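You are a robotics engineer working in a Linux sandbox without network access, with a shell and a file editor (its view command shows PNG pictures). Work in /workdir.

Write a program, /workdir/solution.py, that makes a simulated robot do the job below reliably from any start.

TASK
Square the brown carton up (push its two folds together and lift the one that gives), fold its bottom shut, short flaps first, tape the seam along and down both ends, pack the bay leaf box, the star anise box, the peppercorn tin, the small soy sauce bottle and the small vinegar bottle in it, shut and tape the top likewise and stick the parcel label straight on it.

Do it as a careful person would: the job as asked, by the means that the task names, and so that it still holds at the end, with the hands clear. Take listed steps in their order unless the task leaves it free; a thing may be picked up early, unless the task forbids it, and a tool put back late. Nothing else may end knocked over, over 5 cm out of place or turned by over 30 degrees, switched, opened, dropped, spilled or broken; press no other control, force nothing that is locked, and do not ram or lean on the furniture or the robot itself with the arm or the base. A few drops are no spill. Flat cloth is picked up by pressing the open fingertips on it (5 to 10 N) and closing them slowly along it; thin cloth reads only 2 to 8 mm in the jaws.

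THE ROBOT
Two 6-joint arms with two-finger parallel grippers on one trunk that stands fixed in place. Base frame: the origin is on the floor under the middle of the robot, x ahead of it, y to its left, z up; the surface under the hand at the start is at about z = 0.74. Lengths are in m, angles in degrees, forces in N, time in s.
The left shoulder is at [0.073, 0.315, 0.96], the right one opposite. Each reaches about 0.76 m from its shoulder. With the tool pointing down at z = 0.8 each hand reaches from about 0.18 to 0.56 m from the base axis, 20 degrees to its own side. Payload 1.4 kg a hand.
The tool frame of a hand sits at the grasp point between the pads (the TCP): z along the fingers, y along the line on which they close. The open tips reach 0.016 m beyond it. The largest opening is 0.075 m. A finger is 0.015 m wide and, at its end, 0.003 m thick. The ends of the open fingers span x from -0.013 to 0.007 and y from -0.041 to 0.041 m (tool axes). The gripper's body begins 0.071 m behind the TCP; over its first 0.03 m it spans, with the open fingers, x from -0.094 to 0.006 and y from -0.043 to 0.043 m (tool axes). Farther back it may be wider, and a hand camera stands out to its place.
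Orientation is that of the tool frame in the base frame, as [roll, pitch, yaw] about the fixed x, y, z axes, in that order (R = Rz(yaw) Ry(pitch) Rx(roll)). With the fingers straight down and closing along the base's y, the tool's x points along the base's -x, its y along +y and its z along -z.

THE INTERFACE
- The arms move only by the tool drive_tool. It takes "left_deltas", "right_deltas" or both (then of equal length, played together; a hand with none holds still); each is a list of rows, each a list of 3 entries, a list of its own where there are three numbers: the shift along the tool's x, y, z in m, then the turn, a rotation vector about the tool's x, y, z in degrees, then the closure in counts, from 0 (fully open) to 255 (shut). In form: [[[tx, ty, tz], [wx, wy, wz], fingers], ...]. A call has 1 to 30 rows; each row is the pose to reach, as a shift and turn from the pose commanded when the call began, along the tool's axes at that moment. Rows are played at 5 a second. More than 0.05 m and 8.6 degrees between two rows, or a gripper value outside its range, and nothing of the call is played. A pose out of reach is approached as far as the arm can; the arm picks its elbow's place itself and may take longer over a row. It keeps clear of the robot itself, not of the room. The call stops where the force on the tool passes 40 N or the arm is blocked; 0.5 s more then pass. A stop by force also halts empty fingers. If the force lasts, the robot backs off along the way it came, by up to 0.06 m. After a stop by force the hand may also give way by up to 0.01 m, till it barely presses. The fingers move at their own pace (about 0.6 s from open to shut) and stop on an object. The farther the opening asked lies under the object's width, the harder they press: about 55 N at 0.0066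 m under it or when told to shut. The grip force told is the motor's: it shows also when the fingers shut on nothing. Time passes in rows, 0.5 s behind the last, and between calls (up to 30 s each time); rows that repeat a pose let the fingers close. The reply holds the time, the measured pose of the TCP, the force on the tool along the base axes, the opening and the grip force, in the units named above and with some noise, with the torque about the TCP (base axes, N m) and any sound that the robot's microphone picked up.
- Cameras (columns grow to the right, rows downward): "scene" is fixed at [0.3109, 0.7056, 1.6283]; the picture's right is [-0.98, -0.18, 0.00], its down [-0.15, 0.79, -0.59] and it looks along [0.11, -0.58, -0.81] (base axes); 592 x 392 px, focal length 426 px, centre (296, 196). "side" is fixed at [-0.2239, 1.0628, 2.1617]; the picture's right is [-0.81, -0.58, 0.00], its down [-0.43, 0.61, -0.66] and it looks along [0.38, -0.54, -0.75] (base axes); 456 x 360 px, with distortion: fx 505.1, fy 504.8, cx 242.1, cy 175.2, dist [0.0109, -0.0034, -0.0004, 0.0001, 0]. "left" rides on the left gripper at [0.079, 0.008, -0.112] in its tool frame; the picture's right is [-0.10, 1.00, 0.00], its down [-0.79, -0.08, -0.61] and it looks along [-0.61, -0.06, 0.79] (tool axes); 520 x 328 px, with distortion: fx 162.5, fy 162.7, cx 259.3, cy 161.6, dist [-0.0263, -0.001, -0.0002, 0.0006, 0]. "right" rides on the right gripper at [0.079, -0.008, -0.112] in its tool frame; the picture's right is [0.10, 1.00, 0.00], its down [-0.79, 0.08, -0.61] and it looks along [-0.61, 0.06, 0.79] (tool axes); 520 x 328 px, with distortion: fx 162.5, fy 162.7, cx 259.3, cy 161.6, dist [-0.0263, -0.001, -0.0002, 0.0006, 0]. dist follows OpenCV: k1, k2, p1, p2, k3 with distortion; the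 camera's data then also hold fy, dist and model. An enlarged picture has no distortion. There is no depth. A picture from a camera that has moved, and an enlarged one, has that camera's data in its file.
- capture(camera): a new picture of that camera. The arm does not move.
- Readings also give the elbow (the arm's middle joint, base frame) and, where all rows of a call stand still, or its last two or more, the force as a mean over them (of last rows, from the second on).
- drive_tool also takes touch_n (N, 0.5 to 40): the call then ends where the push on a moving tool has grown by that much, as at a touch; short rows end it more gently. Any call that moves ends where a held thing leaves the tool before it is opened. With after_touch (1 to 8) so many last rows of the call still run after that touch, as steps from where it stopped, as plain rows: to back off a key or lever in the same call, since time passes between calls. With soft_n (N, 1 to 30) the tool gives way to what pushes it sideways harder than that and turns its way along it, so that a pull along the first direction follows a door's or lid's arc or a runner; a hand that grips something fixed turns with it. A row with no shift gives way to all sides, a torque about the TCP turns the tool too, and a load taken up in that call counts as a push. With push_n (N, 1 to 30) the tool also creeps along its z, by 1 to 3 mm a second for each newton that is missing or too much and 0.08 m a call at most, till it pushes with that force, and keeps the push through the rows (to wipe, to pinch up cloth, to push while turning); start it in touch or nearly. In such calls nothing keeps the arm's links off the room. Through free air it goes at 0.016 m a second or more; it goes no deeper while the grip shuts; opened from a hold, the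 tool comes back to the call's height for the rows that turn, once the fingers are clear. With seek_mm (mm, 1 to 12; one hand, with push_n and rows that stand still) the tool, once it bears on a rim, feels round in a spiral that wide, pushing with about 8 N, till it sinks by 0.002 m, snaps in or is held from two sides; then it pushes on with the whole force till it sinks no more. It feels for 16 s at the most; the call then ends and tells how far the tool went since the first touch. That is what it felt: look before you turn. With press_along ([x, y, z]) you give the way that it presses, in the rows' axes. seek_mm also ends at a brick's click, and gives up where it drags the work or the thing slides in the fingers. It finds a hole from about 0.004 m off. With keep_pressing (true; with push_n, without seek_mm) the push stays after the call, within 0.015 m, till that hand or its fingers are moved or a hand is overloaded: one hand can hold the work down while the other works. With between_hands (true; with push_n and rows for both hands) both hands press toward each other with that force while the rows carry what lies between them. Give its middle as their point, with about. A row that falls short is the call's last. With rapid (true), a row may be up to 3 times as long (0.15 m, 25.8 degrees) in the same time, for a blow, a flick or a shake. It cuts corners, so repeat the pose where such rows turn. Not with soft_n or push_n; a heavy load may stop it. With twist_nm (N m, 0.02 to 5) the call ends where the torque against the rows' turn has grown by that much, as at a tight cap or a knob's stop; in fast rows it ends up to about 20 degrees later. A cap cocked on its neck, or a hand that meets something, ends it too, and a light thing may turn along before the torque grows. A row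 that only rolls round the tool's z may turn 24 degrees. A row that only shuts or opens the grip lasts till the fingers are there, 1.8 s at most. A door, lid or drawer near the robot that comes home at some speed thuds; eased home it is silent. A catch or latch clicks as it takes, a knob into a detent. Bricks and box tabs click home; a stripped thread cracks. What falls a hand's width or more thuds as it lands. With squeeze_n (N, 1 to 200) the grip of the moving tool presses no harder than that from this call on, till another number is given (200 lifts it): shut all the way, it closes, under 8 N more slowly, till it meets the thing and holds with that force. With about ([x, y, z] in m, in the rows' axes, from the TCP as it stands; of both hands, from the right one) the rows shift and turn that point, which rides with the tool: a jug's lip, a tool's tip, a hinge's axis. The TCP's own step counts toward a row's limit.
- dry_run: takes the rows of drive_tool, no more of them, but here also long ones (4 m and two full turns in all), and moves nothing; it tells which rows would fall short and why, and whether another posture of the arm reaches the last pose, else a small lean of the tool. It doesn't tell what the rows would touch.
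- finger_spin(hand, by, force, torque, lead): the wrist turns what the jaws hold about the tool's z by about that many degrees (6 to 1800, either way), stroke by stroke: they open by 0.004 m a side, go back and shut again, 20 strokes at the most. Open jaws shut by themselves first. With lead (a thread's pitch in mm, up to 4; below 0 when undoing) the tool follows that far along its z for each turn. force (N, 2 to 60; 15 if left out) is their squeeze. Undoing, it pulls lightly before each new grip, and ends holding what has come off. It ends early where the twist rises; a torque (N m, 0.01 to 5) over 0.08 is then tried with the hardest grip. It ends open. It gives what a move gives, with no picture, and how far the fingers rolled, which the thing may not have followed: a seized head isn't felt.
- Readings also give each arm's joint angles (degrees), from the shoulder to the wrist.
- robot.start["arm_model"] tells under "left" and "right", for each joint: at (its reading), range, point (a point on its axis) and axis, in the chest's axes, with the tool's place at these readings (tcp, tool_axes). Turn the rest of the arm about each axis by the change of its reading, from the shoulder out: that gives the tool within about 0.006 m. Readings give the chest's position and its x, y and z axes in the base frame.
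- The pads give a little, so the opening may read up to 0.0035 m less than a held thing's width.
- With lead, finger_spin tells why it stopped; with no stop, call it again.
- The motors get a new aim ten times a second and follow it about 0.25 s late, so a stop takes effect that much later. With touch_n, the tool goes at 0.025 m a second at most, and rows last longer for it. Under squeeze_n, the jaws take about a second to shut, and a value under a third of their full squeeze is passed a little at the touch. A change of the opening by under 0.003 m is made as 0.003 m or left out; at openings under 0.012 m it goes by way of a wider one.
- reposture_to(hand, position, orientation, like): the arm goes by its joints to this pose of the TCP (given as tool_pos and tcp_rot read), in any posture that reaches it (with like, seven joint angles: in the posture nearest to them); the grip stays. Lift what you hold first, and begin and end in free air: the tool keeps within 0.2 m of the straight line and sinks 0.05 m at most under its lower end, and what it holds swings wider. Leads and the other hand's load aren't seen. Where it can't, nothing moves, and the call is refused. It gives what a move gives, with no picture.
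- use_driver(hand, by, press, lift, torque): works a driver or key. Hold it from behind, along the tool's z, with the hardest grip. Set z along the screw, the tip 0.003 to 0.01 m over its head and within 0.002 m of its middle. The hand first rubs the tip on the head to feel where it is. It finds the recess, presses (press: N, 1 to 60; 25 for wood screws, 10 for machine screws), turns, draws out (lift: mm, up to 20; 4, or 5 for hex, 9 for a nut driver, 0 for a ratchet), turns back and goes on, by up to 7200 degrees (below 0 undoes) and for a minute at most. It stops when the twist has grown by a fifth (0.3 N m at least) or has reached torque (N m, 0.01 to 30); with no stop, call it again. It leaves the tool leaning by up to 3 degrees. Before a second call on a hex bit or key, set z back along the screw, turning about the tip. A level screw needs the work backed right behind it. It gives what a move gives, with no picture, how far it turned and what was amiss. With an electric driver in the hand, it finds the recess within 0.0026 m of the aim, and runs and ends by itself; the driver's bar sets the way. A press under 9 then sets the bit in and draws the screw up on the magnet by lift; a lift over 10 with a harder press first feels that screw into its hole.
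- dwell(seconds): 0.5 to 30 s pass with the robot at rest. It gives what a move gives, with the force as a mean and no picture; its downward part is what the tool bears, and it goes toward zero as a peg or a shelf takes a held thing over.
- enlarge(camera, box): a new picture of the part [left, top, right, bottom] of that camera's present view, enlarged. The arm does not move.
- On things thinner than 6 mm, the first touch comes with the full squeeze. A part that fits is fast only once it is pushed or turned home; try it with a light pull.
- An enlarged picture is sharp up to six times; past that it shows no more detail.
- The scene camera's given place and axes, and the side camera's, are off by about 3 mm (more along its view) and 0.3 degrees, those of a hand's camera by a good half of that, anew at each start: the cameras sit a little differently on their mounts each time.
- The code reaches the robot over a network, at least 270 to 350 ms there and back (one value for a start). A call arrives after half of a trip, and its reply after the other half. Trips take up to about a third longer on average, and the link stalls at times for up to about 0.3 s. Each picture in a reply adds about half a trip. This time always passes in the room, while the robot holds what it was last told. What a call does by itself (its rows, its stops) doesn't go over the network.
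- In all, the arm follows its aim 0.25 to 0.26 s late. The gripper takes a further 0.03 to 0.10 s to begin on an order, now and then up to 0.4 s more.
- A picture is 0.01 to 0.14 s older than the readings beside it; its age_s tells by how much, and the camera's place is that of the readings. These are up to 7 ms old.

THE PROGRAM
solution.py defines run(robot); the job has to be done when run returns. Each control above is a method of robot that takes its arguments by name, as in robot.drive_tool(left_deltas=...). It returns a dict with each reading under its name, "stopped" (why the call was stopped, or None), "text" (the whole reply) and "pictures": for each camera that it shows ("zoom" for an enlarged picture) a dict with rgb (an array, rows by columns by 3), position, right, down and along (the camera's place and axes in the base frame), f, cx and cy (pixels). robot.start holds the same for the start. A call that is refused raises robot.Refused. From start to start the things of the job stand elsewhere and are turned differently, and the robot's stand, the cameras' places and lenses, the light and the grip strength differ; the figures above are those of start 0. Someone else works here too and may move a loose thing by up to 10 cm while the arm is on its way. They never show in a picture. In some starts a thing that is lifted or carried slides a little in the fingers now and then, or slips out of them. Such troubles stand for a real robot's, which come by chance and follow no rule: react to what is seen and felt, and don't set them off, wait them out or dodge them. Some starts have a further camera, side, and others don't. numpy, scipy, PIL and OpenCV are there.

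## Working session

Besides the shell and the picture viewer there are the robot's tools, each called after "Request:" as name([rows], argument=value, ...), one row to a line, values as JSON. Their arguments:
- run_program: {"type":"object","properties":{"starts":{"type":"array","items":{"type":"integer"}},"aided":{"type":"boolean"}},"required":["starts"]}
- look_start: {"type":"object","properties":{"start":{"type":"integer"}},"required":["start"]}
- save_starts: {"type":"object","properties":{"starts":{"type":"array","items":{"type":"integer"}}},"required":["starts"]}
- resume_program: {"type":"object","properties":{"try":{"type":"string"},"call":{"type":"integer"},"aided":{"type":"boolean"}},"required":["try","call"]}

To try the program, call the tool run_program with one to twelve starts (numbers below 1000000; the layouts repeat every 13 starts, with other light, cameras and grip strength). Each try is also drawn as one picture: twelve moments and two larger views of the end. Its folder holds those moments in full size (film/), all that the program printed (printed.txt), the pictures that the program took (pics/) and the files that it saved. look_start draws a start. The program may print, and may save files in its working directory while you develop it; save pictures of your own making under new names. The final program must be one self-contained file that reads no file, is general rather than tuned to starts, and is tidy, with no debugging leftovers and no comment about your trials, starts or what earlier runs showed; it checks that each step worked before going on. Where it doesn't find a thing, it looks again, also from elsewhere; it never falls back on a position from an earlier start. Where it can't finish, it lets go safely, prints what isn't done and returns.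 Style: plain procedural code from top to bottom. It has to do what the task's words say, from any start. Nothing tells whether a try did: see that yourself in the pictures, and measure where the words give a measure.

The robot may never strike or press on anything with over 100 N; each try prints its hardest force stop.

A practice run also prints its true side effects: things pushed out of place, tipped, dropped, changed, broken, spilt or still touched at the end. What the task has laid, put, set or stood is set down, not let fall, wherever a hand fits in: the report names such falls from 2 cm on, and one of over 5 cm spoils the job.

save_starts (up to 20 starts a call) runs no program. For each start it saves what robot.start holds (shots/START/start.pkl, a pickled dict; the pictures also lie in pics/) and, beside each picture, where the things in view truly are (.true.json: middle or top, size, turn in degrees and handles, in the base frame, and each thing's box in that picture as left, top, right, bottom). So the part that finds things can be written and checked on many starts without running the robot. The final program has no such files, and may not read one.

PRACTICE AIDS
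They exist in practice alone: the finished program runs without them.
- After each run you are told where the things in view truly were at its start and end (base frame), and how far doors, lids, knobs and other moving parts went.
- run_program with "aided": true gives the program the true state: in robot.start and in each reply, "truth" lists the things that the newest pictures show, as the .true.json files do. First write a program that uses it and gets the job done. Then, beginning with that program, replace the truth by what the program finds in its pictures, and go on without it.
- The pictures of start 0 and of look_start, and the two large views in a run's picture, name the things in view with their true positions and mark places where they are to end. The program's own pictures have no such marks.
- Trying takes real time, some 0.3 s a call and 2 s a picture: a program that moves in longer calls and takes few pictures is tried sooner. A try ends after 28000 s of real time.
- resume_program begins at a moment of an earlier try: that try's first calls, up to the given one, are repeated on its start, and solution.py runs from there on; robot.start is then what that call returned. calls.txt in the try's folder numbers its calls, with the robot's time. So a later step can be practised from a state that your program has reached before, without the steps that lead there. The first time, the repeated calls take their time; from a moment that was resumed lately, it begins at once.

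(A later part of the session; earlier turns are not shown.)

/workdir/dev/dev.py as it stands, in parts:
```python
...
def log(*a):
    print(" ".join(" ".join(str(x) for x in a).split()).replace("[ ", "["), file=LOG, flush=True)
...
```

View /workdir/tmp/mont.jpg

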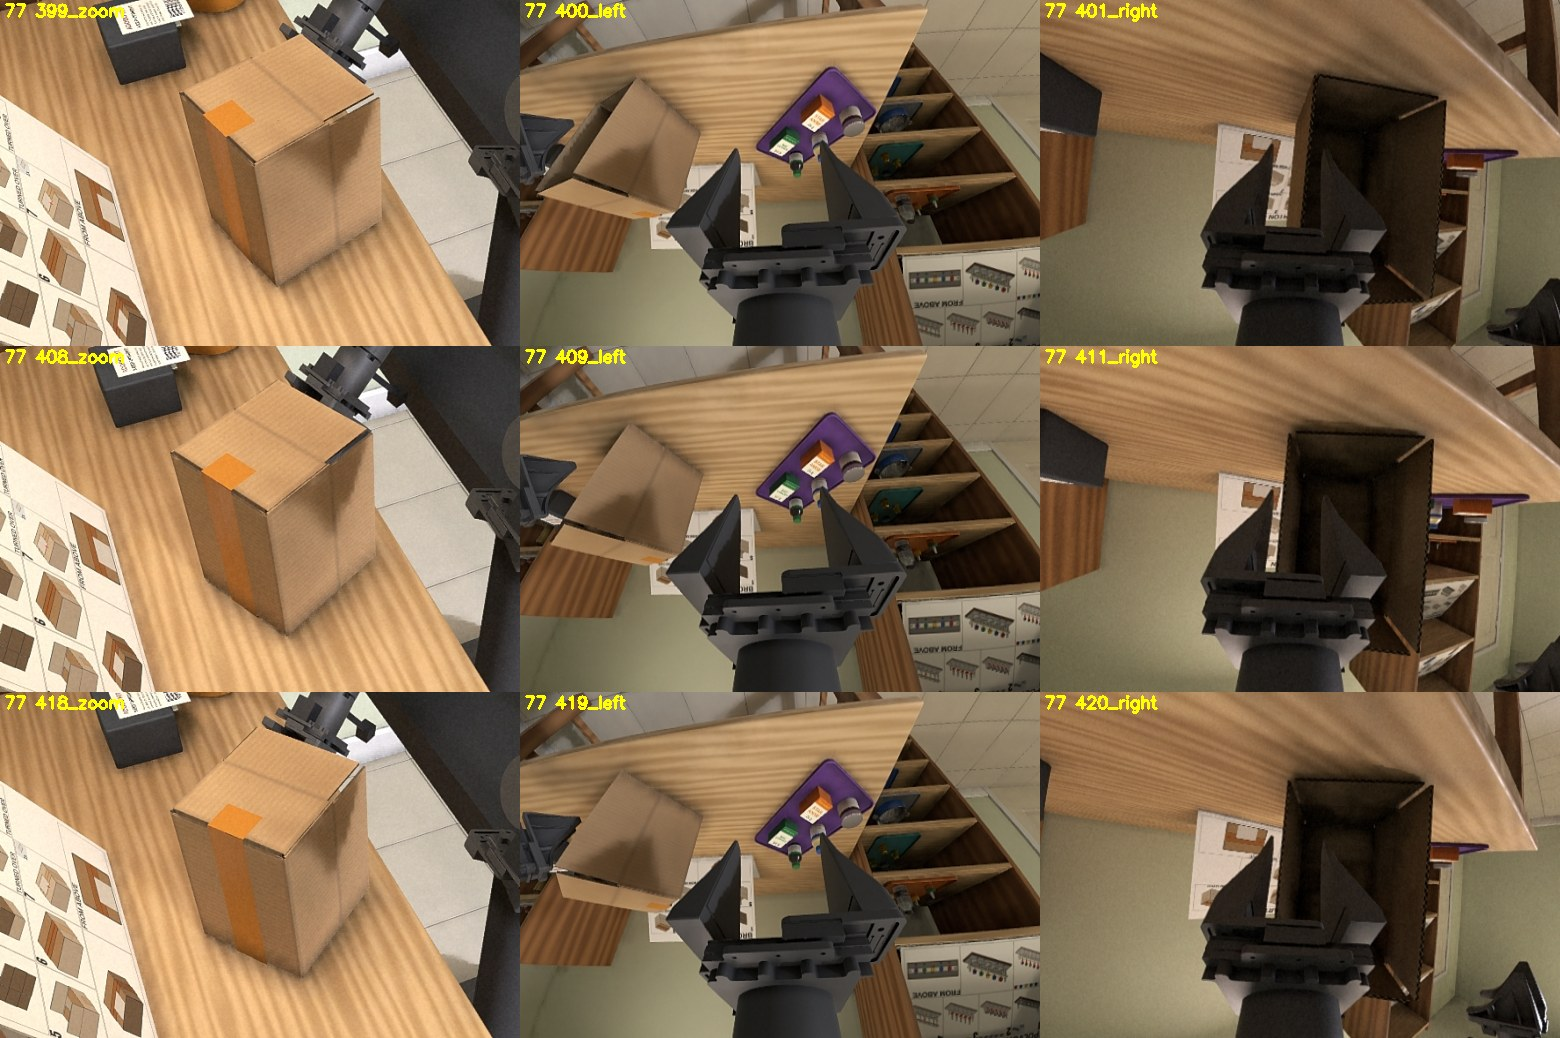

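```bash
cd /workdir && cat new/i_open.py; grep -h "end grip" runs/10[0-7]_start*/log.txt | awk '{print $3,$5,$6,$7,$8,$9,$10}' | sort | uniq -c | sort -rn
```

```text
# ---------------------------------------------------------------- squaring the carton up and standing it up

FOLD_AXES = {"left": aim([0.25, -0.25, -1], [0, 1, -0.25]), "right": aim([0.3, 0.65, -1], [0, 1, 0.65])}
OUTSIDE = {"left": 0.132, "right": -0.287}


def beside_fold(hand, y, z):
    return S["things"]["carton"] @ tip_at([S["on fold"], y, z], FOLD_AXES[hand])


def room_at_folds(shift, x):
    """The room that the hands have at the folds, at x along them, if the flat carton is shifted to the right."""
    C, blocks = S["things"]["carton"], room("carton")[1:]
    return min(0.7, *[ease(hand, C @ tip_at([x, y - shift, 0], FOLD_AXES[hand])[None], blocks, spare=0.03, touch=0)[0] for hand, y in OUTSIDE.items()])


def draw_aside(shift):
    """Presses the right fingertips on the flat carton and draws it to the right."""
    S["on fold"] = 0.0
    travel("right", beside_fold("right", -0.19, 0.045), room(), 0.0)
    if look_again("carton"):
        C = S["things"]["carton"]
        for y, z, force in [(0, 0.02, 0), (0, 0.006, 3)] + [(y, 0.006, 6) for y in np.linspace(0, shift, 5)] + [(shift, 0.045, 0)]:
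            miss = servo({"right": effort(beside_fold("right", -0.19 - y, z), -force * (UP + 0.4 * (y > 0) * C[:3, 1]), free=UP * (force > 0))})
            log("  draw", mm(y), force, mm(miss["right"]))  #dbg
        S["things"]["carton"] = C @ pose(-shift * Y)
        look_again("carton")


def come_to_folds():
    """Takes the shut fingertips to just over the table beside both folds; the carton is first drawn off things that stand too near."""
    options = list(itertools.product(np.arange(0, 0.11, 0.01), (-0.012, 0.0, -0.02, 0.012, 0.02)))
    for _ in range(6):
        shift, S["on fold"] = max(options, key=lambda option: room_at_folds(*option) - option[0] - 0.25 * (option[0] > 0))
        log("  folds", shift, S["on fold"], round(room_at_folds(shift, S["on fold"]), 2))  #dbg
        if shift:
            draw_aside(shift)
            continue
        for hand in ("right", "left"):
            travel(hand, beside_fold(hand, OUTSIDE[hand], 0.045), room(), 0.0)
        if look_again("carton"):
            return
    raise Trouble("the hands do not get to the carton's folds")


def feel_table():
    """Rests the fingertips on the table beside both folds, and puts the arms' measure right by it; returns how high the tips read."""
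    come_to_folds()
    for z in (-0.012, -0.022, -0.032):
        together({hand: [beside_fold(hand, OUTSIDE[hand], z)] for hand in HANDS}, 0.008)
        if all(tip_of(hand)[2] > TABLE + z + 0.008 for hand in HANDS):
            break
    together({hand: [beside_fold(hand, OUTSIDE[hand], tip_of(hand)[2] - TABLE - 0.006)] for hand in HANDS}, 0.008)
    log("  touched", z, *[mm(tip_height(here(hand)) - TABLE) for hand in HANDS])  #dbg
    solve_flaws(*S["survey"], [(hand, read_pose(hand), TABLE) for hand in HANDS])
    S["told"] = {hand: truly(hand, S["sent"][hand]) for hand in HANDS}
    pictures = [dict(picture, T=camera_pose(picture)) for picture in S["last seen in"]]
    S["things"]["carton"] = search("carton", pictures, S["things"]["carton"][:3, 3], 0.02)[0]
    return {hand: tip_of(hand)[2] - TABLE for hand in HANDS}


def keep_heights(heights, shifts=dict.fromkeys(HANDS, NONE), tries=1):
    """Shifts the hands and brings their fingertips to these heights above the table."""
    for _ in range(tries):
        misses = {hand: TABLE + heights[hand] - tip_of(hand)[2] for hand in HANDS}
        if tries > 1 and max(map(abs, misses.values())) < 0.0005:
            break
        together({hand: [moved(told(hand), shifts[hand] + misses[hand] * UP)] for hand in HANDS}, 0.005)


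def fold_arc(R, angle):
    """The right tool, which met the flat carton's fold at R, where that fold is when the walls have opened by an angle."""
    C = S["things"]["carton"]
    shift = 0.15 * (1 - cos(angle)) * C[:3, 1] + (0.15 * sin(angle) - 0.017 * angle / 90) * UP
    return pose(R[:3, 3] + shift, rot(C[:3, 0], 0.3 * min(angle, 70)) @ R[:3, :3])


def break_fold(ground, height, force):
    """Pushes the folds together, the right one at a height, and lifts that one; tells how it went and where both tools met the folds."""
    across, heights = S["things"]["carton"][:3, 1], {"left": ground["left"] - 0.0005, "right": ground["right"] + height}
    together({"left": [beside_fold("left", 0.128, heights["left"])], "right": [beside_fold("right", -0.28, heights["right"])]}, 0.008)
    keep_heights(heights, tries=6)
    for _ in range(4):
        keep_heights(heights, {"left": -0.006 * across, "right": 0.008 * across})
    keep_heights(heights, tries=5)
    L, R = here("left"), here("right")

    def span():
        return np.linalg.norm(tip_of("left") - tip_of("right"))

    def squeeze(angle, push):
        together({"left": [pushing("left", L, -0.85 * push * across - 2 * UP)], "right": [pushing("right", fold_arc(R, angle), push * (across - 0.05 * UP))]}, 0.008)
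        log("  squeeze", angle, push, mm(tip_of("right") - apply(R, TIP)), mm(tip_of("left") - apply(L, TIP)), "span", mm(span()), truth_line())  #dbg

    log("  at folds", *[mm(apply(inv(S["things"]["carton"]), tip_of(hand))) for hand in HANDS], "want", mm(heights["right"]), "span", mm(span()))  #dbg
    squeeze(0, 7)
    flat = span()
    outcome = "over" if flat < 0.354 else None
    for angle, push in ((7, 12), (10, force), (22, 0.8 * force), (34, 8)):
        if outcome is None:
            squeeze(angle, push)
            outcome = "over" if flat - span() > 0.01 + angle / 2000 else None
    if outcome is None and flat - span() > 0.0065:
        return "open", L, R
    R = moved(R, 0.02 * UP * (outcome == "over"))
    together({"left": [pushing("left", L, -4 * across - 2 * UP)], "right": [pushing("right", R, 3 * across)]}, 0.008)
    together({"left": [L, beside_fold("left", OUTSIDE["left"], 0.02)], "right": [R, beside_fold("right", OUTSIDE["right"], 0.025)]}, 0.008)
    return outcome, L, R


def lean_over(L, R):
    """Opens the walls on and leans them far over the other way, until their creases keep them square.

    The left hand leans out of their way, off the table, where it would stick; the carton slides to the right as far as that hand needs room."""
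    C = S["things"]["carton"]
    ahead, across = C[:3, 0], C[:3, 1]
    way_back = 0.003 * np.arange(11)[:, None] * (across + 1.5 * UP)

    def left(slide, lean, up=0.008):
        return tip_at(apply(L, TIP) - slide * across + up * UP, rot(ahead, -lean) @ L[:3, :3])

    def right(slide, angle):
        return moved(fold_arc(R, angle), -slide * across), max(3, 8 - angle / 20) * rot(ahead, -24) @ across

    blocks = room("carton")[1:]
    slide = max(np.arange(0, 0.13, 0.01), key=lambda s: min(0.7, *ease("left", moved(left(s, 40, 0), way_back), blocks, spare=0.04, touch=0)) - s)
    play({"right": [pushing("right", *right(0, angle)) for angle in np.linspace(37, 56, 7)]})
    steps = [(s, 0) for s in np.linspace(0, slide, math.ceil(slide / 0.025) + 1)] + [(slide, lean) for lean in (13, 27, 40)]
    for s, lean in steps:
        S["trim"]["right"] = NONE
        miss = servo({"left": effort(left(s, lean), -4 * across), "right": effort(*right(s, 56))})
        log("  slide", mm(s), lean, mm(miss["left"]), mm(miss["right"]), truth_line())  #dbg
    servo({"left": effort(left(slide, 40, 0), -4 * across - 3 * UP)})
    play({"right": [pushing("right", *right(slide, angle)) for angle in np.linspace(59, 122, 20)]})
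    log("  over", mm(slide), mm(tip_of("right") - apply(right(slide, 122)[0], TIP)), mm(tip_of("left") - apply(left(slide, 40, 0), TIP)), truth_line("over"))  #dbg
    S["things"]["carton"] = tipped((tip_of("left") - S["on fold"] * ahead - 0.113 * across)[:2], yaw_of(C), 0)
    S["upper"], S["lower"] = dict(OPEN), dict(OPEN)
    for _ in range(4):
        wait(30)
    play({"right": [moved(here("right"), s * (0.08 * UP - 0.1 * across)) for s in np.linspace(0, 1, 12)], "left": list(moved(here("left"), way_back))})


def square_up():
    if not S["upper"]:
        ground, height, force = feel_table(), 0.0085, 18
        for _ in range(12):
            outcome, L, R = break_fold(ground, height, force)
            if outcome == "open":
                break
            height, force = (height - 0.0014, force) if outcome == "over" else (height + 0.0009, 21)
            look_again("carton")
        else:
            raise Trouble("the carton does not open")
        lean_over(L, R)
    find_carton()
    log("  square", truth_line("square"))  #dbg
    if abs(S["shear"]) > 22:
        raise Trouble("the carton does not stay square")


def long_flap_grips(names, slants, deep):
    """Ways to pinch the open carton's long flaps with the hand clear of the other flaps, as arguments for flap_grip."""
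    own = hand_balls(0.045)
    options = itertools.product(names, [0], np.arange(-0.06, 0.07, 0.02), slants, (1, -1), [deep])
    return [option for option in options if (gaps(apply(flap_grip(*option), own[:, :3]), carton_blocks(pose(), OPEN, SHUT, option[:1])) - own[:, 3]).min() > 0.02]


def room_for(B, grips, blocks):
    """The room that each hand has for each of some grips on the carton at B."""
    return np.array([np.minimum(*[ease(hand, T, blocks, (), 0.045) for T in (B @ grips, backed(B @ grips, 0.06))]) for hand in HANDS])


def landings(height, grips):
    """Places from which the standing carton can be slid on, and the room that the hands have there for some grips."""
    W, score, _ = good_places(SLIDING_NEEDS, height, np.arange(-15, 46, 15), 0.04)
    score = np.minimum(score, [between_arms(T) for T in W])
    W = W[score > min(0.7, score.max() - 0.1)]
    return W, np.array([room_for(T, grips, room("carton")) for T in W])


def best_tipping(B, first, W, there, flaws, way_of):
    """The room, the hand, the grip's number and the landing for tipping the carton up from B; way_of gives the tool's poses for a landing and a grip."""
    score, blocks, choices = np.minimum(there, first), room("carton"), []
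    flaws = flaws + 0.4 * np.linalg.norm(W[:, :2, 3] - B[:2, 3], axis=1)[:, None, None]
    for w, h, k in zip(*np.unravel_index(np.argsort(flaws - np.minimum(score, 0.8), None)[:60:3], score.shape)):
        least = min(score[w, h, k], ease(HANDS[h], way_of(W[w], k), blocks).min())
        choices.append((min(least, 0.8) - flaws[w, 0, k], least, HANDS[h], k, W[w]))
    return max(choices, key=lambda choice: choice[0])[1:]


def hooking(B, W, option, tilt, tips):
    """Poses of a tool that comes at the lying carton's highest flap with a tilt, lifts it until the two are in line, and tips the carton up to W."""
    yaw, path = math.degrees(math.atan2(-B[1, 2], -B[0, 2])), []
    for tip in tips:
        pivot, share = B[:2, 3] - B[:2, 2] * (ON_FLAPS * (1 - cos(tip)) + ON_SIDE * sin(tip)), ramp(tip, tilt, 90)
        share = share * share * (3 - 2 * share)
        carton = tipped(pivot + share * (W[:2, 3] - pivot), yaw + share * (yaw_of(W) - yaw), tip, 0.012 * min(1, 5 * share))
        path.append(carton @ flap_grip(*option, max(tilt - tip, 0)))


def stand_up():
    """Hooks the lying carton's highest flap and stands the carton on the flaps of its other end."""
    options = [(option, tilt) for option in long_flap_grips(["far"], range(-60, 61, 15), 0.014) for tilt in (20, 30, 40)]
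    flaws = np.array([tilt / 150 + 2 * abs(option[2]) + abs(option[3]) / 400 for option, tilt in options])
    W, there = landings(ON_FLAPS, np.array([flap_grip(*option) for option, _ in options]))
    for _ in range(5):
        B = S["things"]["carton"]
        first = room_for(B, np.array([flap_grip(*option, tilt) for option, tilt in options]), room("far"))
        score, hand, k, landing = best_tipping(B, first, W, there, flaws, lambda T, k: hooking(B, T, *options[k], (30, 45, 60, 75, 90)))
        option, tilt = options[k]
        log("  stand-up", hand, np.round(option[2:], 2), tilt, mm(landing[:2, 3]), round(yaw_of(landing)), round(score, 2))  #dbg
        rest(OTHER[hand])
        travel(hand, backed(B @ flap_grip(*option, tilt), 0.06), room(), 0.05)
        if find_carton():
            break
    B = S["things"]["carton"]
    settle(hand, backed(B @ flap_grip(*option, tilt), 0.06))
    go(hand, told(hand) @ pose([0, 0, 0.06]), step=0.012)
    log("  at flap", mm(tip_of(hand) - apply(B @ flap_grip(*option, tilt), TIP)), truth_line("at flap"))  #dbg
    for tip in range(10, tilt + 1, 10):
        S["opening"][hand] = 0.012 + 0.04 * sin(tilt - tip) / cos(tilt - tip)
        go(hand, *hooking(B, landing, option, tilt, (tip - 5, tip)), step=0.012)
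    jaws(hand, 0.0, squeeze_n=20)
    log("  hooked", width(hand), truth_line("hooked"))  #dbg
    if not 0.0015 < width(hand) < 0.006:
        raise Trouble("the carton's flap was missed")
    expect(landing, OPEN, OPEN)
    play({hand: list(hooking(B, landing, option, tilt, np.linspace(tilt, 90, 22)[1:]))})
    go(hand, moved(told(hand), -0.014 * UP), step=0.004)
    let_flaps_go([hand], 0.03)
    log("  stood", truth_line("stood"))  #dbg


def stand_on_flaps():
    if not stands():
        stand_up()
        find_carton()
    if not stands():
        raise Trouble("the carton has fallen back")


      9 right [77 60 106] [0. 0.643 -0.766]
      7 right [-77 60 106] [0. 0.643 -0.766]
      7 right [-77 40 106] [0. 0.5 -0.866]
      4 right [-77 20 106] [0. 0.342 -0.94
      2 right [77 -20 106] [0. 0.643 -0.766]
      2 right [-77 0 106] [0. 0.174 -0.985]
      1 right [-77 -60 106] [0. 0.643 -0.766]
      1 right [-77 -20 106] [0. 0.643 -0.766]
      1 left [77 60 106] [0. 0.5 -0.866]
```

```bash
cd /workdir && for s in 88 89; do echo == $s; awk '/CHECK 4 /{f=1;next} /CHECK 5 /{f=0} f' runs/107_start$s/log.txt | cut -c1-120 | grep -v "^last" | sed 's/heard: //' | awk '/^roll/{printf "%s | ", $0; next} {print}' | sed 's/roll //g' | cut -c1-2600; done
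```

```text
== 88
seen gun [0.281 -0.574 0.769] 10 0.78 miss [-3 -5] 0 [0.57 0.45 0.44 0.42]
gun grip [0 1 -2] [-0.5 0.1 -0.3] 0.0218
carton [449 -132] moved [9 3] 1 0.20/0.57/444 miss [1 -3] 1
roof [-1 -2 3] c=[449 -129 911] y=45 t=90 lw=90 B:l92,r90,f90,b90 T:l0
[-146 -5] 86 0 at [-3 -143 -4] trim [2 -2 -1] | [-134 -5] 86 0 at [-2 -133 -13] trim [3 -3 4] | [-126 -5] 86 2 at [-1 -123 -7] trim [4 0 5] | [-126 -5] 86 5 at [0 -117 -7] trim [4 0 6] | [-126 -5] 86 5 at [0 -117 -7] trim [4 0 8] | [-117 4] 86 5.0 at [0 -115 2] trim [4 0 9] | [-117 13] 86 5.0 at [-2 -114 10] trim [5 0 11] rip | [-117 23] 86 5.0 at [0 -114 22] trim [5 0 12] | [-117 32] 86 4.4 at [-1 -114 31] trim [6 0 12] rip | [-117 41] 86 3.8 at [-1 -114 40] trim [6 0 13] | [-117 50] 86 3.1 at [0 -114 54] trim [6 0 11] | [-116 80] 86 0 at [5 -117 85] trim [3 0 8] | [-104 78] 86 0 at [1 -103 81] trim [2 0 6] | [-92 74] 86 0 at [0 -92 75] trim [2 0 5] | [-92 64] 86 2.5 at [3 -94 67] trim [0 0 0] rip | [-92 64] 86 5 at [2 -94 66] trim [-1 1 0] | [-77 64] 82 5 at [0 -81 66] trim [-1 4 0] rip | [-62 64] 80 5 at [0 -63 66] trim [-1 5 0] rip | [-46 64] 78 5 at [-1 -46 66] trim [0 5 0] rip | [-31 64] 75 5 at [0 -31 66] trim [-1 5 0] rip | [-15 64] 75 5 at [0 -17 66] trim [0 6 0] | [0 64] 75 5 at [1 -2 66] trim [-1 7 0] rip | [18 64] 66 5 at [-1 20 66] trim [0 6 0] rip, rip | [35 64] 58 5 at [-2 36 65] trim [2 5 0] | [53 64] 49 5 at [-5 52 65] trim [5 5 0] rip | [70 64] 40 5 at [-2 71 64] trim [6 4 0] rip | [85 64] 40 3.5 at [-2 81 64] trim [7 8 0] rip | [93 64] 40 3.5 at [0 92 65] trim [8 8 0] | [101 64] 40 3.5 at [-1 100 64] trim [8 9 0] rip | [109 64] 40 3.5 at [0 109 64] trim [8 9 0] | [118 67] 40 0 at [6 125 67] trim [4 4 0] | [146 64] 40 0 at [0 148 62] trim [4 2 2] | [146 40] 40 0 at [3 149 45] trim [1 0 -2] |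 [134 40] 40 0 at [-1 136 36] trim [2 -2 1] | [126 40] 40 2.5 at [-3 124 40] trim [4 0 1] | [124 40] 40 5.5 at [-7 112 42] trim [9 0 0] rip | [112 31] 40 5.5 at [-1 102 35] trim [10 0 -3] | [102 22] 40 5.5 at [6 101 24] trim [5 0 -4] | [101 13] 40 5.5 at [4 101 13] trim [2 0 -5] | [101 3] 40 5.5 at [2 101 4] trim [1 0 -5] | [101 -6] 40 5.5 at [1 101 -6] trim [0 0 -5] | [101 -6] 48 4.5 at [-2 101 -13] trim [2 0 0] | [101 -6] 56 4.5 at [2 102 -3] trim [0 0 -2] snap | [101 -6] 64 4.5 at [14 106 6] trim [-10 0 -10] | [121 -6] 50 0 at [-11 125 -16] trim [-2 -2 -3] | carton [470 -140] moved [23 -10] 7 0.31/0.53/432 0.19/0.60/472 miss [0 -1] 0
tape [-99 -99 2 4 23 23 23 24 25 24 23 17 17 19 18 23 8 -3 -3]
FAILED the tape does not lie all along the seam ['Traceback (most recent call last):', ' step()', ' File "solution.py", 
carton [471 -141] moved [1 -1] 0 0.33/0.49/483 miss [1 -2] 0
seen gun [0.289 -0.577 0.769] 9 0.78 miss [-2 -5] 0 [0.61 0.46 0.45 0.4 ]
gun grip [1 1 -1] [-0.6 0. -0. ] 0.0218
carton [472 -143] moved [1 -2] 0 0.32/0.39/409 miss [2 -4] 0
roof [-5 1 3] c=[483 -141 911] y=51 t=90 lw=90 B:l92,r90,f90,b90 T:l0
[-146 -5] 86 0 at [-2 -145 -10] trim [2 0 3] | [-134 -5] 86 0 at [-1 -134 -7] trim [3 0 5] | [-126 -5] 86 2 at [0 -132 -6] trim [3 0 5] | [-126 -5] 86 5 at [0 -128 -7] trim [3 0 6] | [-126 -5] 86 5 at [0 -128 -7] trim [3 0 7] | [-128 4] 86 5.0 at [-1 -127 0] trim [4 0 9] rip | [-128 13] 86 5.0 at [-1 -127 10] trim [5 0 11] rip | [-128 23] 86 5.0 at [-1 -127 22] trim [5 0 11] | [-128 32] 86 4.4 at [-1 -128 30] trim [6 0 13] | [-128 41] 86 3.8 at [0 -128 45] trim [5 0 10] rip | [-128 50] 86 3.1 at [5 -121 57] trim [2 0 6] | [-127 80] 86 0 at [2 -125 85] trim [1 -1 3] | [-115 78] 86 0 at [-2 -116 74] trim [2 -1 6] | [-103 74] 86 0 at [-2 -104 75] trim [3 0 5] |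 [-103 64] 86 2.5 at [-1 -102 62] trim [3 -2 0] rip | [-103 64] 86 5 at [0 -102 61] trim [3 -3 0] | [-86 64] 84 5 at [0 -89 61] trim [3 0 0] rip | [-69 64] 81 5 at [1 -70 61] trim [3 1 0] rip | [-52 64] 78 5 at [1 -52 61] trim [2 1 0] rip | [-34 64] 76 5 at [-1 -33 61] trim [3 1 0] rip | [-17 64] 75 5 at [-1 -18 61] trim [3 1 0] rip | [0 64] 75 5 at [0 -3 61] trim [3 3 0] rip | [18 64] 66 5 at [0 21 61] trim [4 1 0] rip | [35 64] 58 5 at [-2 35 61] trim [5 1 0] | [53 64] 49 5 at [-3 49 61] trim [7 3 0] | [70 64] 40 5 at [-2 70 61] trim [9 3 0] | [85 61] 40 3.5 at [0 80 61] trim [9 6 0] rip | [93 61] 40 3.5 at [1 91 61] trim [8 7 0] | [101 61] 40 3.5 at [1 100 61] trim [8 8 0] | [109 61] 40 3.5 at [-4 122 38] trim [10 -2 0] | [118 64] 40 0 at [6 115 55] trim [6 0 6] | [146 61] 40 0 at [3 143 64] trim [4 1 4] | [146 37] 40 0 at [4 145 43] trim [2 2 0] | [134 37] 40 0 at [0 136 34] trim [2 0 2] | [126 37] 40 2.5 at [-8 114 42] trim [7 0 -2] | [114 37] 40 5.5 at [0 104 40] trim [8 0 -4] rip | [104 28] 40 5.5 at [6 104 30] trim [4 0 -6] rip | [104 19] 40 5.5 at [4 104 21] trim [1 0 -7] | [104 9] 40 5.5 at [1 103 8] trim [0 0 -6] rip | [103 0] 40 5.5 at [0 104 0] trim [0 0 -6] | [104 -9] 40 5.5 at [0 104 -10] trim [0 0 -5] | [104 -9] 48 4.5 at [-2 104 -17] trim [1 0 0] | [104 -9] 56 4.5 at [7 106 -3] trim [-4 0 -4] snap | [104 -9] 64 4.5 at [15 108 6] trim [-15 0 -14] | [124 -9] 50 0 at [-14 125 -22] trim [-5 -1 -5] | carton [489 -143] moved [17 0] 2 0.31/0.50/423 0.31/0.50/423 miss [0 -1] -0
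tape [-99 -99 -99 3 23 23 23 24 28 24 24 16 14 15 15 25 25 24 23]
== 89
seen gun [0.32 -0.518 0.769] 29 0.69 miss [0 -1] 0 [0.7 0.5 0.39 0.36]
gun grip [-2 0 -1] [-0.5 -0.4 -0.2] 0.0217
carton [450 -120] moved [10 3] 1 0.23/0.38/259 miss [2 -1] -1
roof [0 0 3] c=[449 -119 911] y=44 t=90 lw=89 B:l91,r90,f90,b90 T:l0
[-146 -5] 86 0 at [-1 -144 -2] trim [1 -1 -2] | [-134 -5] 86 0 at [-2 -132 -15] trim [2 -2 4] | [-126 -5] 86 2 at [1 -125 -7] trim [2 0 5] | [-126 -5] 86 5 at [-1 -120 -8] trim [3 0 7] | [-126 -5] 86 5 at [-1 -120 -8] trim [3 0 8] | [-120 4] 86 5.0 at [-2 -119 1] trim [5 0 10] | [-120 13] 86 5.0 at [-1 -118 11] trim [5 0 12] | [-120 23] 86 5.0 at [0 -118 22] trim [5 0 12] rip | [-120 32] 86 4.4 at [-1 -118 32] trim [6 0 12] rip | [-120 41] 86 3.8 at [1 -119 41] trim [5 0 13] | [-120 50] 86 3.1 at [1 -119 51] trim [5 0 12] | [-118 80] 86 0 at [2 -118 87] trim [4 0 7] | [-106 78] 86 0 at [1 -106 80] trim [3 0 6] | [-94 74] 86 0 at [1 -94 76] trim [3 -1 5] | [-94 64] 86 2.5 at [5 -96 72] trim [-1 1 0] rip | [-94 64] 86 5 at [5 -96 71] trim [-4 2 0] | [-78 64] 83 5 at [1 -87 71] trim [-5 8 0] rip | [-63 64] 80 5 at [0 -66 71] trim [-4 10 0] rip | [-47 64] 78 5 at [1 -47 71] trim [-5 10 0] rip | [-31 64] 75 5 at [-1 -31 71] trim [-5 10 0] rip | [-16 64] 75 5 at [-1 -16 71] trim [-4 10 0] | [0 64] 75 5 at [1 -1 71] trim [-5 11 0] rip | [18 64] 66 5 at [-1 22 71] trim [-4 7 0] rip | [35 64] 58 5 at [-5 37 70] trim [-1 6 0] rip | [53 64] 49 5 at [-6 52 69] trim [3 6 0] rip | [70 64] 40 5 at [-3 69 67] trim [6 7 0] rip | [85 67] 40 3.5 at [-1 84 67] trim [7 8 0] | [93 67] 40 3.5 at [0 93 68] trim [7 8 0] rip | [101 67] 40 3.5 at [1 101 68] trim [6 7 0] | [109 67] 40 3.5 at [1 109 68] trim [5 7 0] | [118 70] 40 0 at [3 122 70] trim [4 4 0] rip | [146 67] 40 0 at [2 148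 66] trim [2 3 1] | [146 43] 40 0 at [4 149 49] trim [-1 0 -3] | [134 43] 40 0 at [-1 136 37] trim [0 -2 1] | [126 43] 40 2.5 at [0 128 43] trim [1 0 1] | [128 43] 40 5.5 at [-1 125 44] trim [1 0 1] rip | [125 34] 40 5.5 at [0 125 39] trim [1 0 -3] | [125 25] 40 5.5 at [0 125 27] trim [1 0 -5] | [125 15] 40 5.5 at [0 126 16] trim [1 0 -5] | [126 6] 40 5.5 at [1 126 8] trim [0 0 -7] | [126 -3] 40 5.5 at [0 126 -4] trim [0 0 -6] | [126 -3] 48 4.5 at [2 125 -8] trim [-1 0 -3] | [126 -3] 56 4.5 at [6 126 5] trim [-5 0 -8] snap | [126 -3] 64 4.5 at [15 128 14] trim [-16 0 -20] | [146 -3] 50 0 at [-14 149 -21] trim [-6 -2 -7] | carton [453 -120] moved [3 -1] 2 0.30/0.49/376 0.25/0.53/399 miss [2 0] 1
tape [-99 22 21 23 24 25 24 24 24 24 23 19 18 19 20 25 15 -2 -2]
FAILED the tape does not lie all along the seam ['Traceback (most recent call last):', ' step()', ' File "solution.py", 
carton [452 -121] moved [-1 -1] 0 0.30/0.44/309 miss [1 -1] 0
seen gun [0.328 -0.518 0.769] 28 0.5 miss [-1 -3] -0 [0.51 0.39 0.26 0.24]
gun grip [0 1 -1] [-0.3 -0.3 -0.1] 0.0217
carton [451 -121] moved [-1 0] 0 0.29/0.34/256 miss [0 -1] 0
roof [-8 4 0] c=[463 -126 911] y=45 t=90 lw=90 B:l91,r90,f90,b90 T:l0
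[-146 -5] 86 0 at [-1 -145 -3] trim [1 0 -2] | [-134 -5] 86 0 at [-1 -140 -13] trim [1 4 4] | [-126 -5] 86 2 at [2 -137 -4] trim [0 0 2] | [-126 -5] 86 5 at [1 -133 -5] trim [-1 0 2] | [-126 -5] 86 5 at [1 -134 -5] trim [-2 0 1] | [-134 4] 86 5.0 at [-4 -134 0] trim [1 0 4] | [-134 13] 86 5.0 at [-4 -134 11] trim [4 0 6] rip | [-134 23] 86 5.0 at [-2 -134 22] trim [6 0 6] | [-134 32] 86 4.4 at [-1 -134 31] trim [6 0 7] | [-134 41] 86 3.8 at [1 -135 42] trim [5 0 7] rip | [-134 50] 86 3.1 at [2 -136 51] trim [4 0 7] | [-134 80] 86 0 at [3 -133 86] trim [2 0 3] | [-122 78] 86 0 at [0 -122 75] trim [2 0 6] | [-110 74] 86 0 at [0 -111 76] trim [2 1 5] | [-110 64] 86 2.5 at [7 -114 70] trim [-3 4 0] rip | [-110 64] 86 5 at [2 -111 69] trim [-4 5 0] | [-91 64] 85 5 at [-1 -96 69] trim [-4 7 0] rip | [-73 64] 82 5 at [-1 -75 69] trim [-3 9 0] rip | [-55 64] 79 5 at [-1 -54 69] trim [-3 8 0] rip | [-37 64] 76 5 at [0 -37 69] trim [-3 8 0] rip | [-18 64] 75 5 at [1 -18 69] trim [-3 8 0] rip | [0 64] 75 5 at [0 -1 69] trim [-3 9 0] rip | [18 64] 66 5 at [-2 21 69] trim [-2 7 0] rip | [35 64] 58 5 at [-4 38 68] trim [1 5 0] rip | [53 64] 49 5 at [-5 51 67] trim [4 6 0] rip | [70 64] 40 5 at [-2 71 66] trim [5 5 0] rip | [85 66] 40 3.5 at [-2 83 66] trim [7 7 0] | [93 66] 40 3.5 at [-1 92 66] trim [7 8 0] rip | [101 66] 40 3.5 at [0 101 66] trim [7 8 0] | [109 66] 40 3.5 at [0 123 48] trim [7 -2 0] | [118 69] 40 0 at [4 116 60] trim [4 -1 7] | [146 66] 40 0 at [4 143 72] trim [1 1 3] | [146 42] 40 0 at [2 145 50] trim [-1 1 -3] | [134 42] 40 0 at [-1 136 38] trim [0 -1 0] | [126 42] 40 2.5 at [-6 115 46] trim [4 0 -3] | [115 42] 40 5.5 at [1 110 43] trim [4 0 -3] rip | [110 33] 40 5.5 at [3 109 36] trim [2 0 -6] rip | [109 24] 40 5.5 at [2 109 28] trim [1 0 -9] | [109 15] 40 5.5 at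 [2 109 14] trim [0 0 -8] rip | [109 5] 40 5.5 at [1 109 5] trim [-1 0 -8] | [109 -4] 40 5.5 at [1 109 -4] trim [-1 0 -8] | [109 -4] 48 4.5 at [0 109 -11] trim [-1 0 -3] | [109 -4] 56 4.5 at [6 109 1] trim [-5 0 -6] snap | [109 -4] 64 4.5 at [15 111 11] trim [-15 0 -17] | [129 -4] 50 0 at [-14 132 -19] trim [-6 -2 -6] | carton [471 -128] moved [20 -7] 2 0.29/0.53/375 0.29/0.53/375 miss [2 -1] 1
tape [-99 30 21 24 23 23 23 23 23 24 24 17 16 17 18 27 25 25 25]
```

View /workdir/runs/107_start88/m1.jpg

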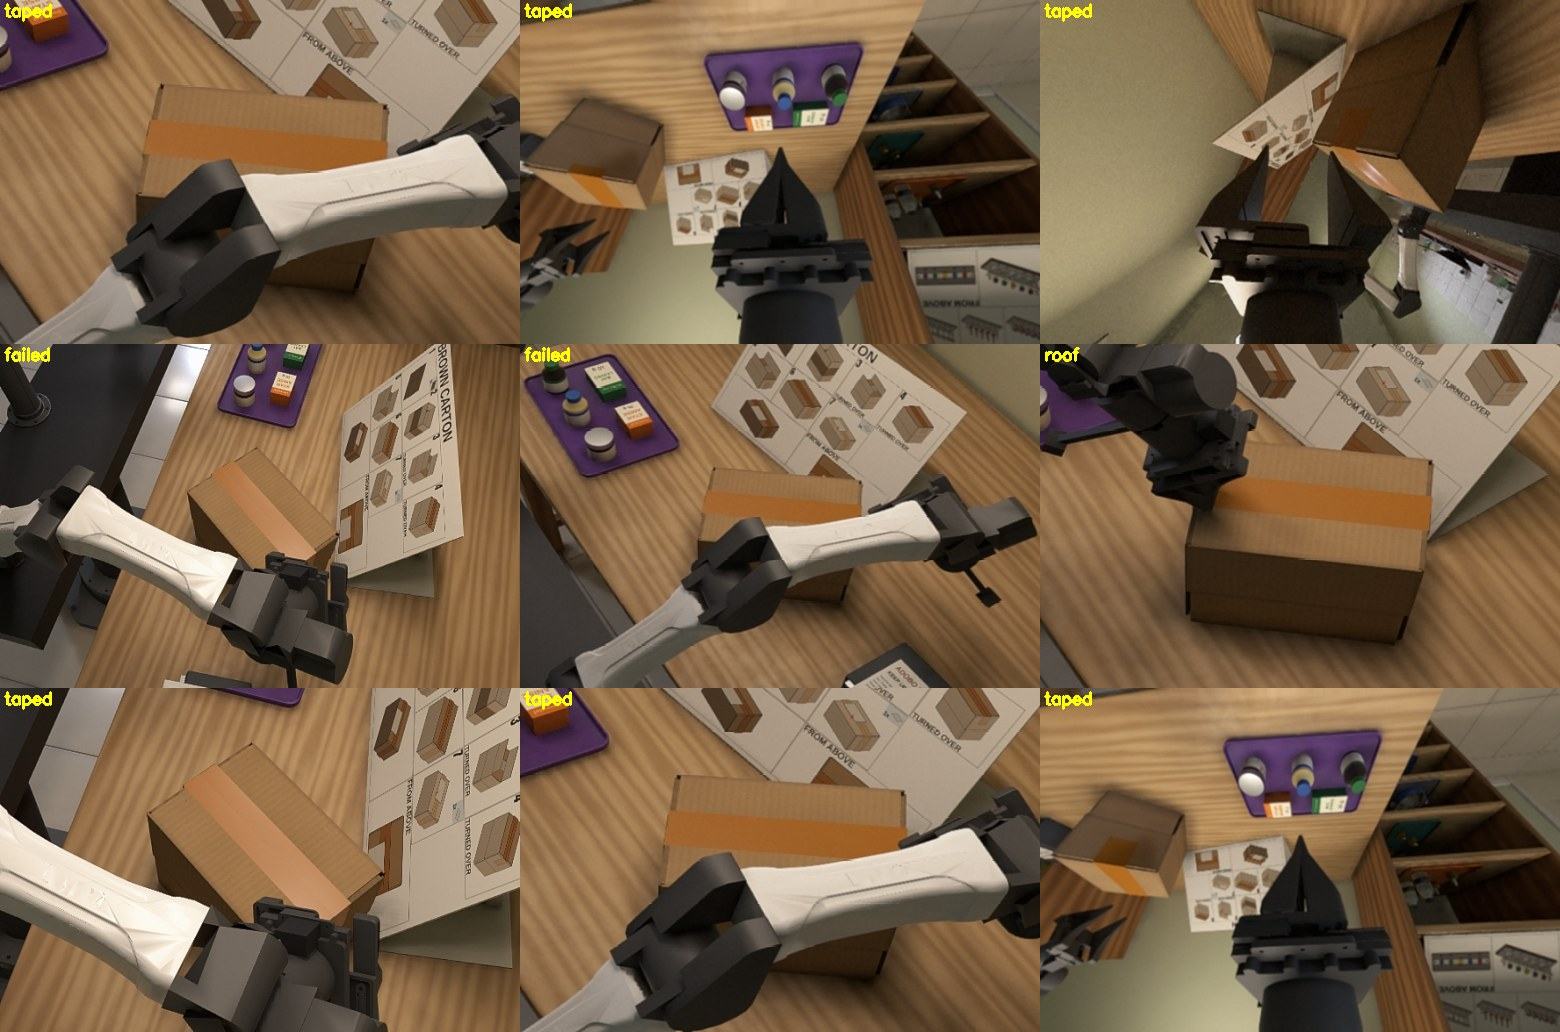

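```bash
cd /workdir; cat > tmp/t16.py <<'E'
import re,glob,sys
for f in sorted(glob.glob('/workdir/runs/*_start*/log.txt')):
    n=int(f.split('/')[-2].split('_')[0])
    if n<int(sys.argv[1]): continue
    rows=[]; step=0
    for l in open(f):
        if l.startswith('CHECK'): step=int(l.split()[1])+1
        m=re.match(r'roll \[(-?\d+) (-?\d+)\] (\d+) ([\d.]+) at \[(-?\d+) (-?\d+) (-?\d+)\](.*)',l)
        if m: rows.append(m)
        if l.startswith('tape [') and len(rows)>14:
            v=[int(x) for x in re.findall(r'-?\d+',l)]
            s=''.join(('S' if 'snap' in r[8] else 'r' if 'rip' in r[8] else '.') for r in rows[-15:])
            print(f.split('/')[-2].replace('start',''),step,s,'top',rows[-16][7],'z',[int(r[7]) for r in rows[-10:-1]],'y',rows[-10][6],rows[-5][6],v[-4:],'SHORT' if min(v[-4:])<5 and min(v[-4:])>-50 else '')
            rows=[]
E
python3 tmp/t16.py 96
```

```text
097_1 5 r.r..r.rr..S... top 60 z [42, 35, 24, 11, 1, -10, -16, -6, 3] y 120 120 [9, 9, 9, 9] 
097_1 9 r...rr.r.rSS... top 61 z [45, 43, 30, 15, 2, -9, -14, -4, 5] y 123 123 [9, 9, 9, 9] 
102_41 5 .rr..r......S.. top 61 z [43, 38, 27, 14, 1, -9, -17, -5, 4] y 124 124 [9, 5, -1, -1] SHORT
102_43 5 r..r.r.r.r..S.. top 63 z [47, 38, 26, 13, 2, -9, -12, -7, 3] y 122 122 [8, 8, 7, 8] 
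102_43 5 r.r..r.r.r..S.. top 63 z [46, 39, 27, 13, 4, -10, -14, -4, 5] y 109 105 [9, 9, 9, 9] 
102_45 5 r.r..r.rr...S.. top 62 z [43, 33, 21, 10, 0, -9, -13, -8, 0] y 110 107 [9, 8, 7, 8] 
102_46 5 .r.r.r.r.r.S... top 68 z [51, 41, 29, 18, 8, -3, -7, 2, 11] y 129 129 [8, 7, 7, 8] 
102_46 5 ....Sr.rr...S.. top 64 z [52, 40, 24, 14, 3, -6, -11, -4, 6] y 120 121 [8, 8, 8, 8] 
102_46 9 r...rr.r.rSrS.. top 63 z [50, 45, 30, 16, 6, -8, -10, -2, 6] y 124 125 [9, 9, 9, 9] 
102_48 5 r....r.rr...S.. top 65 z [46, 40, 28, 17, 5, -5, -15, 0, 9] y 122 122 [9, 8, 8, 8] 
102_48 9 r.r..r.r.rSrS.. top 63 z [46, 41, 28, 16, 4, -6, -10, -2, 7] y 123 123 [9, 9, 8, 8] 
103_54 5 .....rr.r...S.. top 66 z [42, 38, 28, 16, 4, -4, -13, 0, 10] y 123 123 [27, 24, 23, 22] 
103_55 5 .....r.rr..S... top 68 z [45, 42, 28, 17, 7, -2, -8, 4, 14] y 126 127 [23, 22, 22, 22] 
103_56 5 .....rr..r..S.. top 62 z [39, 30, 22, 12, 1, -10, -14, -6, 3] y 107 107 [20, 19, 18, 18] 
103_57 5 .....rr..r..S.. top 63 z [41, 29, 21, 14, 2, -8, -12, -7, 1] y 104 103 [23, 21, 21, 19] 
103_57 9 ..r.r..r.S.S... top 62 z [33, 32, 14, 6, -1, -8, -9, -1, 3] y 85 55 [25, 22, 21, 19] 
103_58 5 ....S.r.r...S.. top 63 z [39, 34, 25, 12, 3, -8, -10, -3, 6] y 122 121 [20, 20, 19, 19] 
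103_58 9 ....r..rr.SrS.. top 62 z [36, 35, 22, 10, 1, -8, -12, -4, 5] y 126 126 [22, 21, 21, 21] 
103_60 5 r....r.rr...S.. top 61 z [37, 32, 22, 11, 1, -9, -17, -5, 4] y 113 112 [26, 26, 25, 26] 
103_60 9 ....S..rrS.rS.. top 68 z [41, 41, 26, 16, 7, -3, -8, 5, 13] y 128 128 [22, 21, 21, 21] 
103_62 5 .....rr..r..S.. top 54 z [37, 29, 22, 13, 1, -10, -12, -6, 4] y 109 109 [21, 20, 19, 20] 
103_62 9 ....rrrr...S... top 68 z [42, 35, 22, 12, 5, -2, -4, 6, 12] y 99 74 [28, 26, 25, 23] 
103_63 5 .....r.rr....S. top 67 z [44, 40, 26, 15, 5, -3, -9, 3, 12] y 126 126 [22, 21, 20, 19] 
103_63 9 .....r.rrS.rS.. top 63 z [41, 36, 22, 11, 2, -8, -11, -1, 7] y 123 124 [24, 23, 22, 23] 
103_64 5 .....rr.r...S.. top 67 z [45, 37, 28, 17, 5, -4, -10, 1, 11] y 117 117 [26, 26, 26, 26] 
103_64 9 .....r.rrS.rS.. top 65 z [42, 39, 23, 15, 3, -7, -10, 1, 10] y 122 123 [26, 24, 23, 23] 
104_65 5 ....r.r.r...S.. top 63 z [40, 32, 22, 10, 1, -9, -15, -3, 5] y 107 105 [25, 25, 24, 23] 
104_65 9 .....rr.r.SrS.. top 64 z [39, 35, 22, 12, 4, -6, -8, -1, 9] y 128 128 [24, 22, 22, 22] 
104_66 5 .....r.rr...S.. top 65 z [40, 38, 27, 12, 3, -6, -13, 0, 10] y 116 114 [27, 27, 25, 27] 
104_66 9 ....r.r.r.SS... top 67 z [40, 37, 25, 16, 7, -5, -6, 3, 12] y 130 132 [24, 22, 22, 23] 
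104_67 5 .....r.rr...S.. top 65 z [40, 38, 25, 15, 4, -6, -13, 0, 10] y 115 114 [23, 21, 22, 21] 
104_67 9 r...rrr.rS.S... top 67 z [41, 38, 26, 17, 6, -3, -7, 2, 12] y 129 129 [23, 20, 21, 24] 
104_68 5 .....r.rr...S.. top 66 z [44, 39, 26, 16, 6, -4, -11, 1, 11] y 124 123 [24, 23, 23, 22] 
104_68 9 .....r.rr.SrS.. top 65 z [39, 39, 27, 14, 6, -4, -11, 0, 10] y 127 128 [24, 22, 22, 23] 
104_69 5 .....rr.r...S.. top 67 z [43, 37, 27, 16, 5, -4, -9, 1, 11] y 117 117 [22, 22, 20, 20] 
104_70 5 ....r.r.r..S... top 64 z [41, 35, 24, 12, 3, -7, -14, -3, 5] y 109 98 [24, 21, 21, 20] 
104_70 9 .....rr.r.S.S.. top 64 z [38, 33, 22, 11, 3, -7, -8, -2, 7] y 127 128 [25, 22, 21, 21] 
104_71 5 .....rr.r...S.. top 64 z [40, 33, 25, 12, 1, -7, -14, -2, 6] y 113 112 [22, 19, 19, 20] 
104_71 9 ....S.r.r.SrS.. top 66 z [40, 37, 24, 14, 5, -5, -8, 2, 10] y 128 128 [22, 22, 21, 22] 
104_72 5 .....rr.r...S.. top 63 z [38, 34, 27, 13, 0, -6, -13, -1, 7] y 113 113 [29, 26, 25, 23] 
104_72 9 .....S.rrS.rS.. top 64 z [40, 35, 22, 13, 1, -8, -10, -2, 6] y 123 124 [22, 22, 21, 21] 
104_73 5 .....rr.r...S.. top 51 z [38, 30, 21, 9, -2, -11, -17, -4, 4] y 111 110 [22, 22, 20, 22] 
104_74 5 ....r.r.r...S.. top 69 z [45, 38, 28, 16, 7, -2, -9, 6, 15] y 124 124 [26, 26, 27, 27] 
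104_74 9 ....r..r...S... top 68 z [42, 40, 25, 17, 6, -3, -4, 5, 14] y 129 129 [23, 21, 21, 15] 
107_75 5 .....rr.r...S.. top 62 z [40, 33, 20, 12, 1, -8, -14, -5, 5] y 120 109 [22, 20, 20, 20] 
107_75 9 .....rr.rS.rS.. top 62 z [38, 33, 22, 11, 0, -9, -11, -3, 7] y 124 124 [23, 21, 21, 21] 
107_76 5 .....rr.r...S.. top 66 z [44, 37, 24, 16, 4, -6, -9, -1, 9] y 122 111 [24, 22, 21, 21] 
107_76 9 ....r..rrS.rS.. top 66 z [41, 39, 25, 14, 5, -5, -9, 2, 11] y 125 126 [23, 22, 22, 22] 
107_77 5 ....r.r.....S.. top 69 z [47, 39, 29, 19, 8, -1, -8, 4, 14] y 118 111 [24, 23, 22, 12] 
107_77 9 .....r.rrS.rS.. top 66 z [44, 39, 26, 16, 5, -4, -8, 3, 12] y 119 119 [24, 23, 22, 22] 
107_81 5 ....rrr.r..S... top 67 z [40, 33, 30, 19, 8, -4, -11, 1, 8] y 102 83 [29, 27, 28, 27] 
107_81 9 .....r.rrS.rS.. top 66 z [42, 40, 25, 15, 5, -4, -11, 2, 11] y 125 126 [24, 23, 22, 22] 
107_82 5 ....r.r.r...S.. top 65 z [39, 34, 26, 13, 4, -8, -10, -1, 8] y 112 112 [21, 19, 19, 20] 
107_82 9 ....S..rr.S.S.. top 64 z [36, 35, 23, 12, 3, -7, -9, -3, 7] y 130 131 [23, 23, 22, 23] 
107_86 5 .....rr.r...S.. top 55 z [37, 29, 24, 10, 1, -9, -14, -6, 3] y 112 112 [24, 22, 23, 21] 
107_86 9 .....S.rrS.rS.. top 63 z [38, 37, 23, 13, 2, -7, -13, -1, 8] y 123 122 [22, 23, 22, 21] 
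107_88 5 .....r......S.. top 64 z [42, 35, 24, 13, 4, -6, -13, -3, 6] y 112 101 [23, 8, -3, -3] SHORT
107_88 5 .....rr.r...S.. top 38 z [40, 30, 21, 8, 0, -10, -17, -3, 6] y 104 104 [25, 25, 24, 23] 
107_88 9 .....r.rrS.rS.. top 63 z [39, 36, 21, 11, 1, -8, -9, -1, 8] y 126 126 [22, 22, 22, 22] 
107_89 5 r....r......S.. top 68 z [44, 39, 27, 16, 8, -4, -8, 5, 14] y 125 126 [25, 15, -2, -2] SHORT
107_89 5 .....rr.r...S.. top 48 z [43, 36, 28, 14, 5, -4, -11, 1, 11] y 110 109 [27, 25, 25, 25] 
107_89 9 ....r..rrS.rS.. top 69 z [44, 41, 27, 17, 8, -2, -3, 6, 16] y 129 129 [26, 23, 23, 22] 
107_90 5 .....r.rr...S.. top 65 z [41, 38, 25, 13, 4, -5, -11, -1, 9] y 120 121 [21, 20, 19, 19] 
107_90 9 ....r..rr.SrS.. top 62 z [39, 34, 21, 9, 1, -9, -12, -4, 6] y 124 125 [23, 22, 22, 22] 
107_99 5 .....rr.r...S.. top 62 z [40, 33, 21, 9, 1, -9, -17, -4, 4] y 113 106 [25, 26, 27, 27] 
107_99 9 .....S.rrS.rS.. top 61 z [34, 33, 23, 10, -1, -12, -15, -5, 3] y 122 122 [20, 22, 21, 22] 
```

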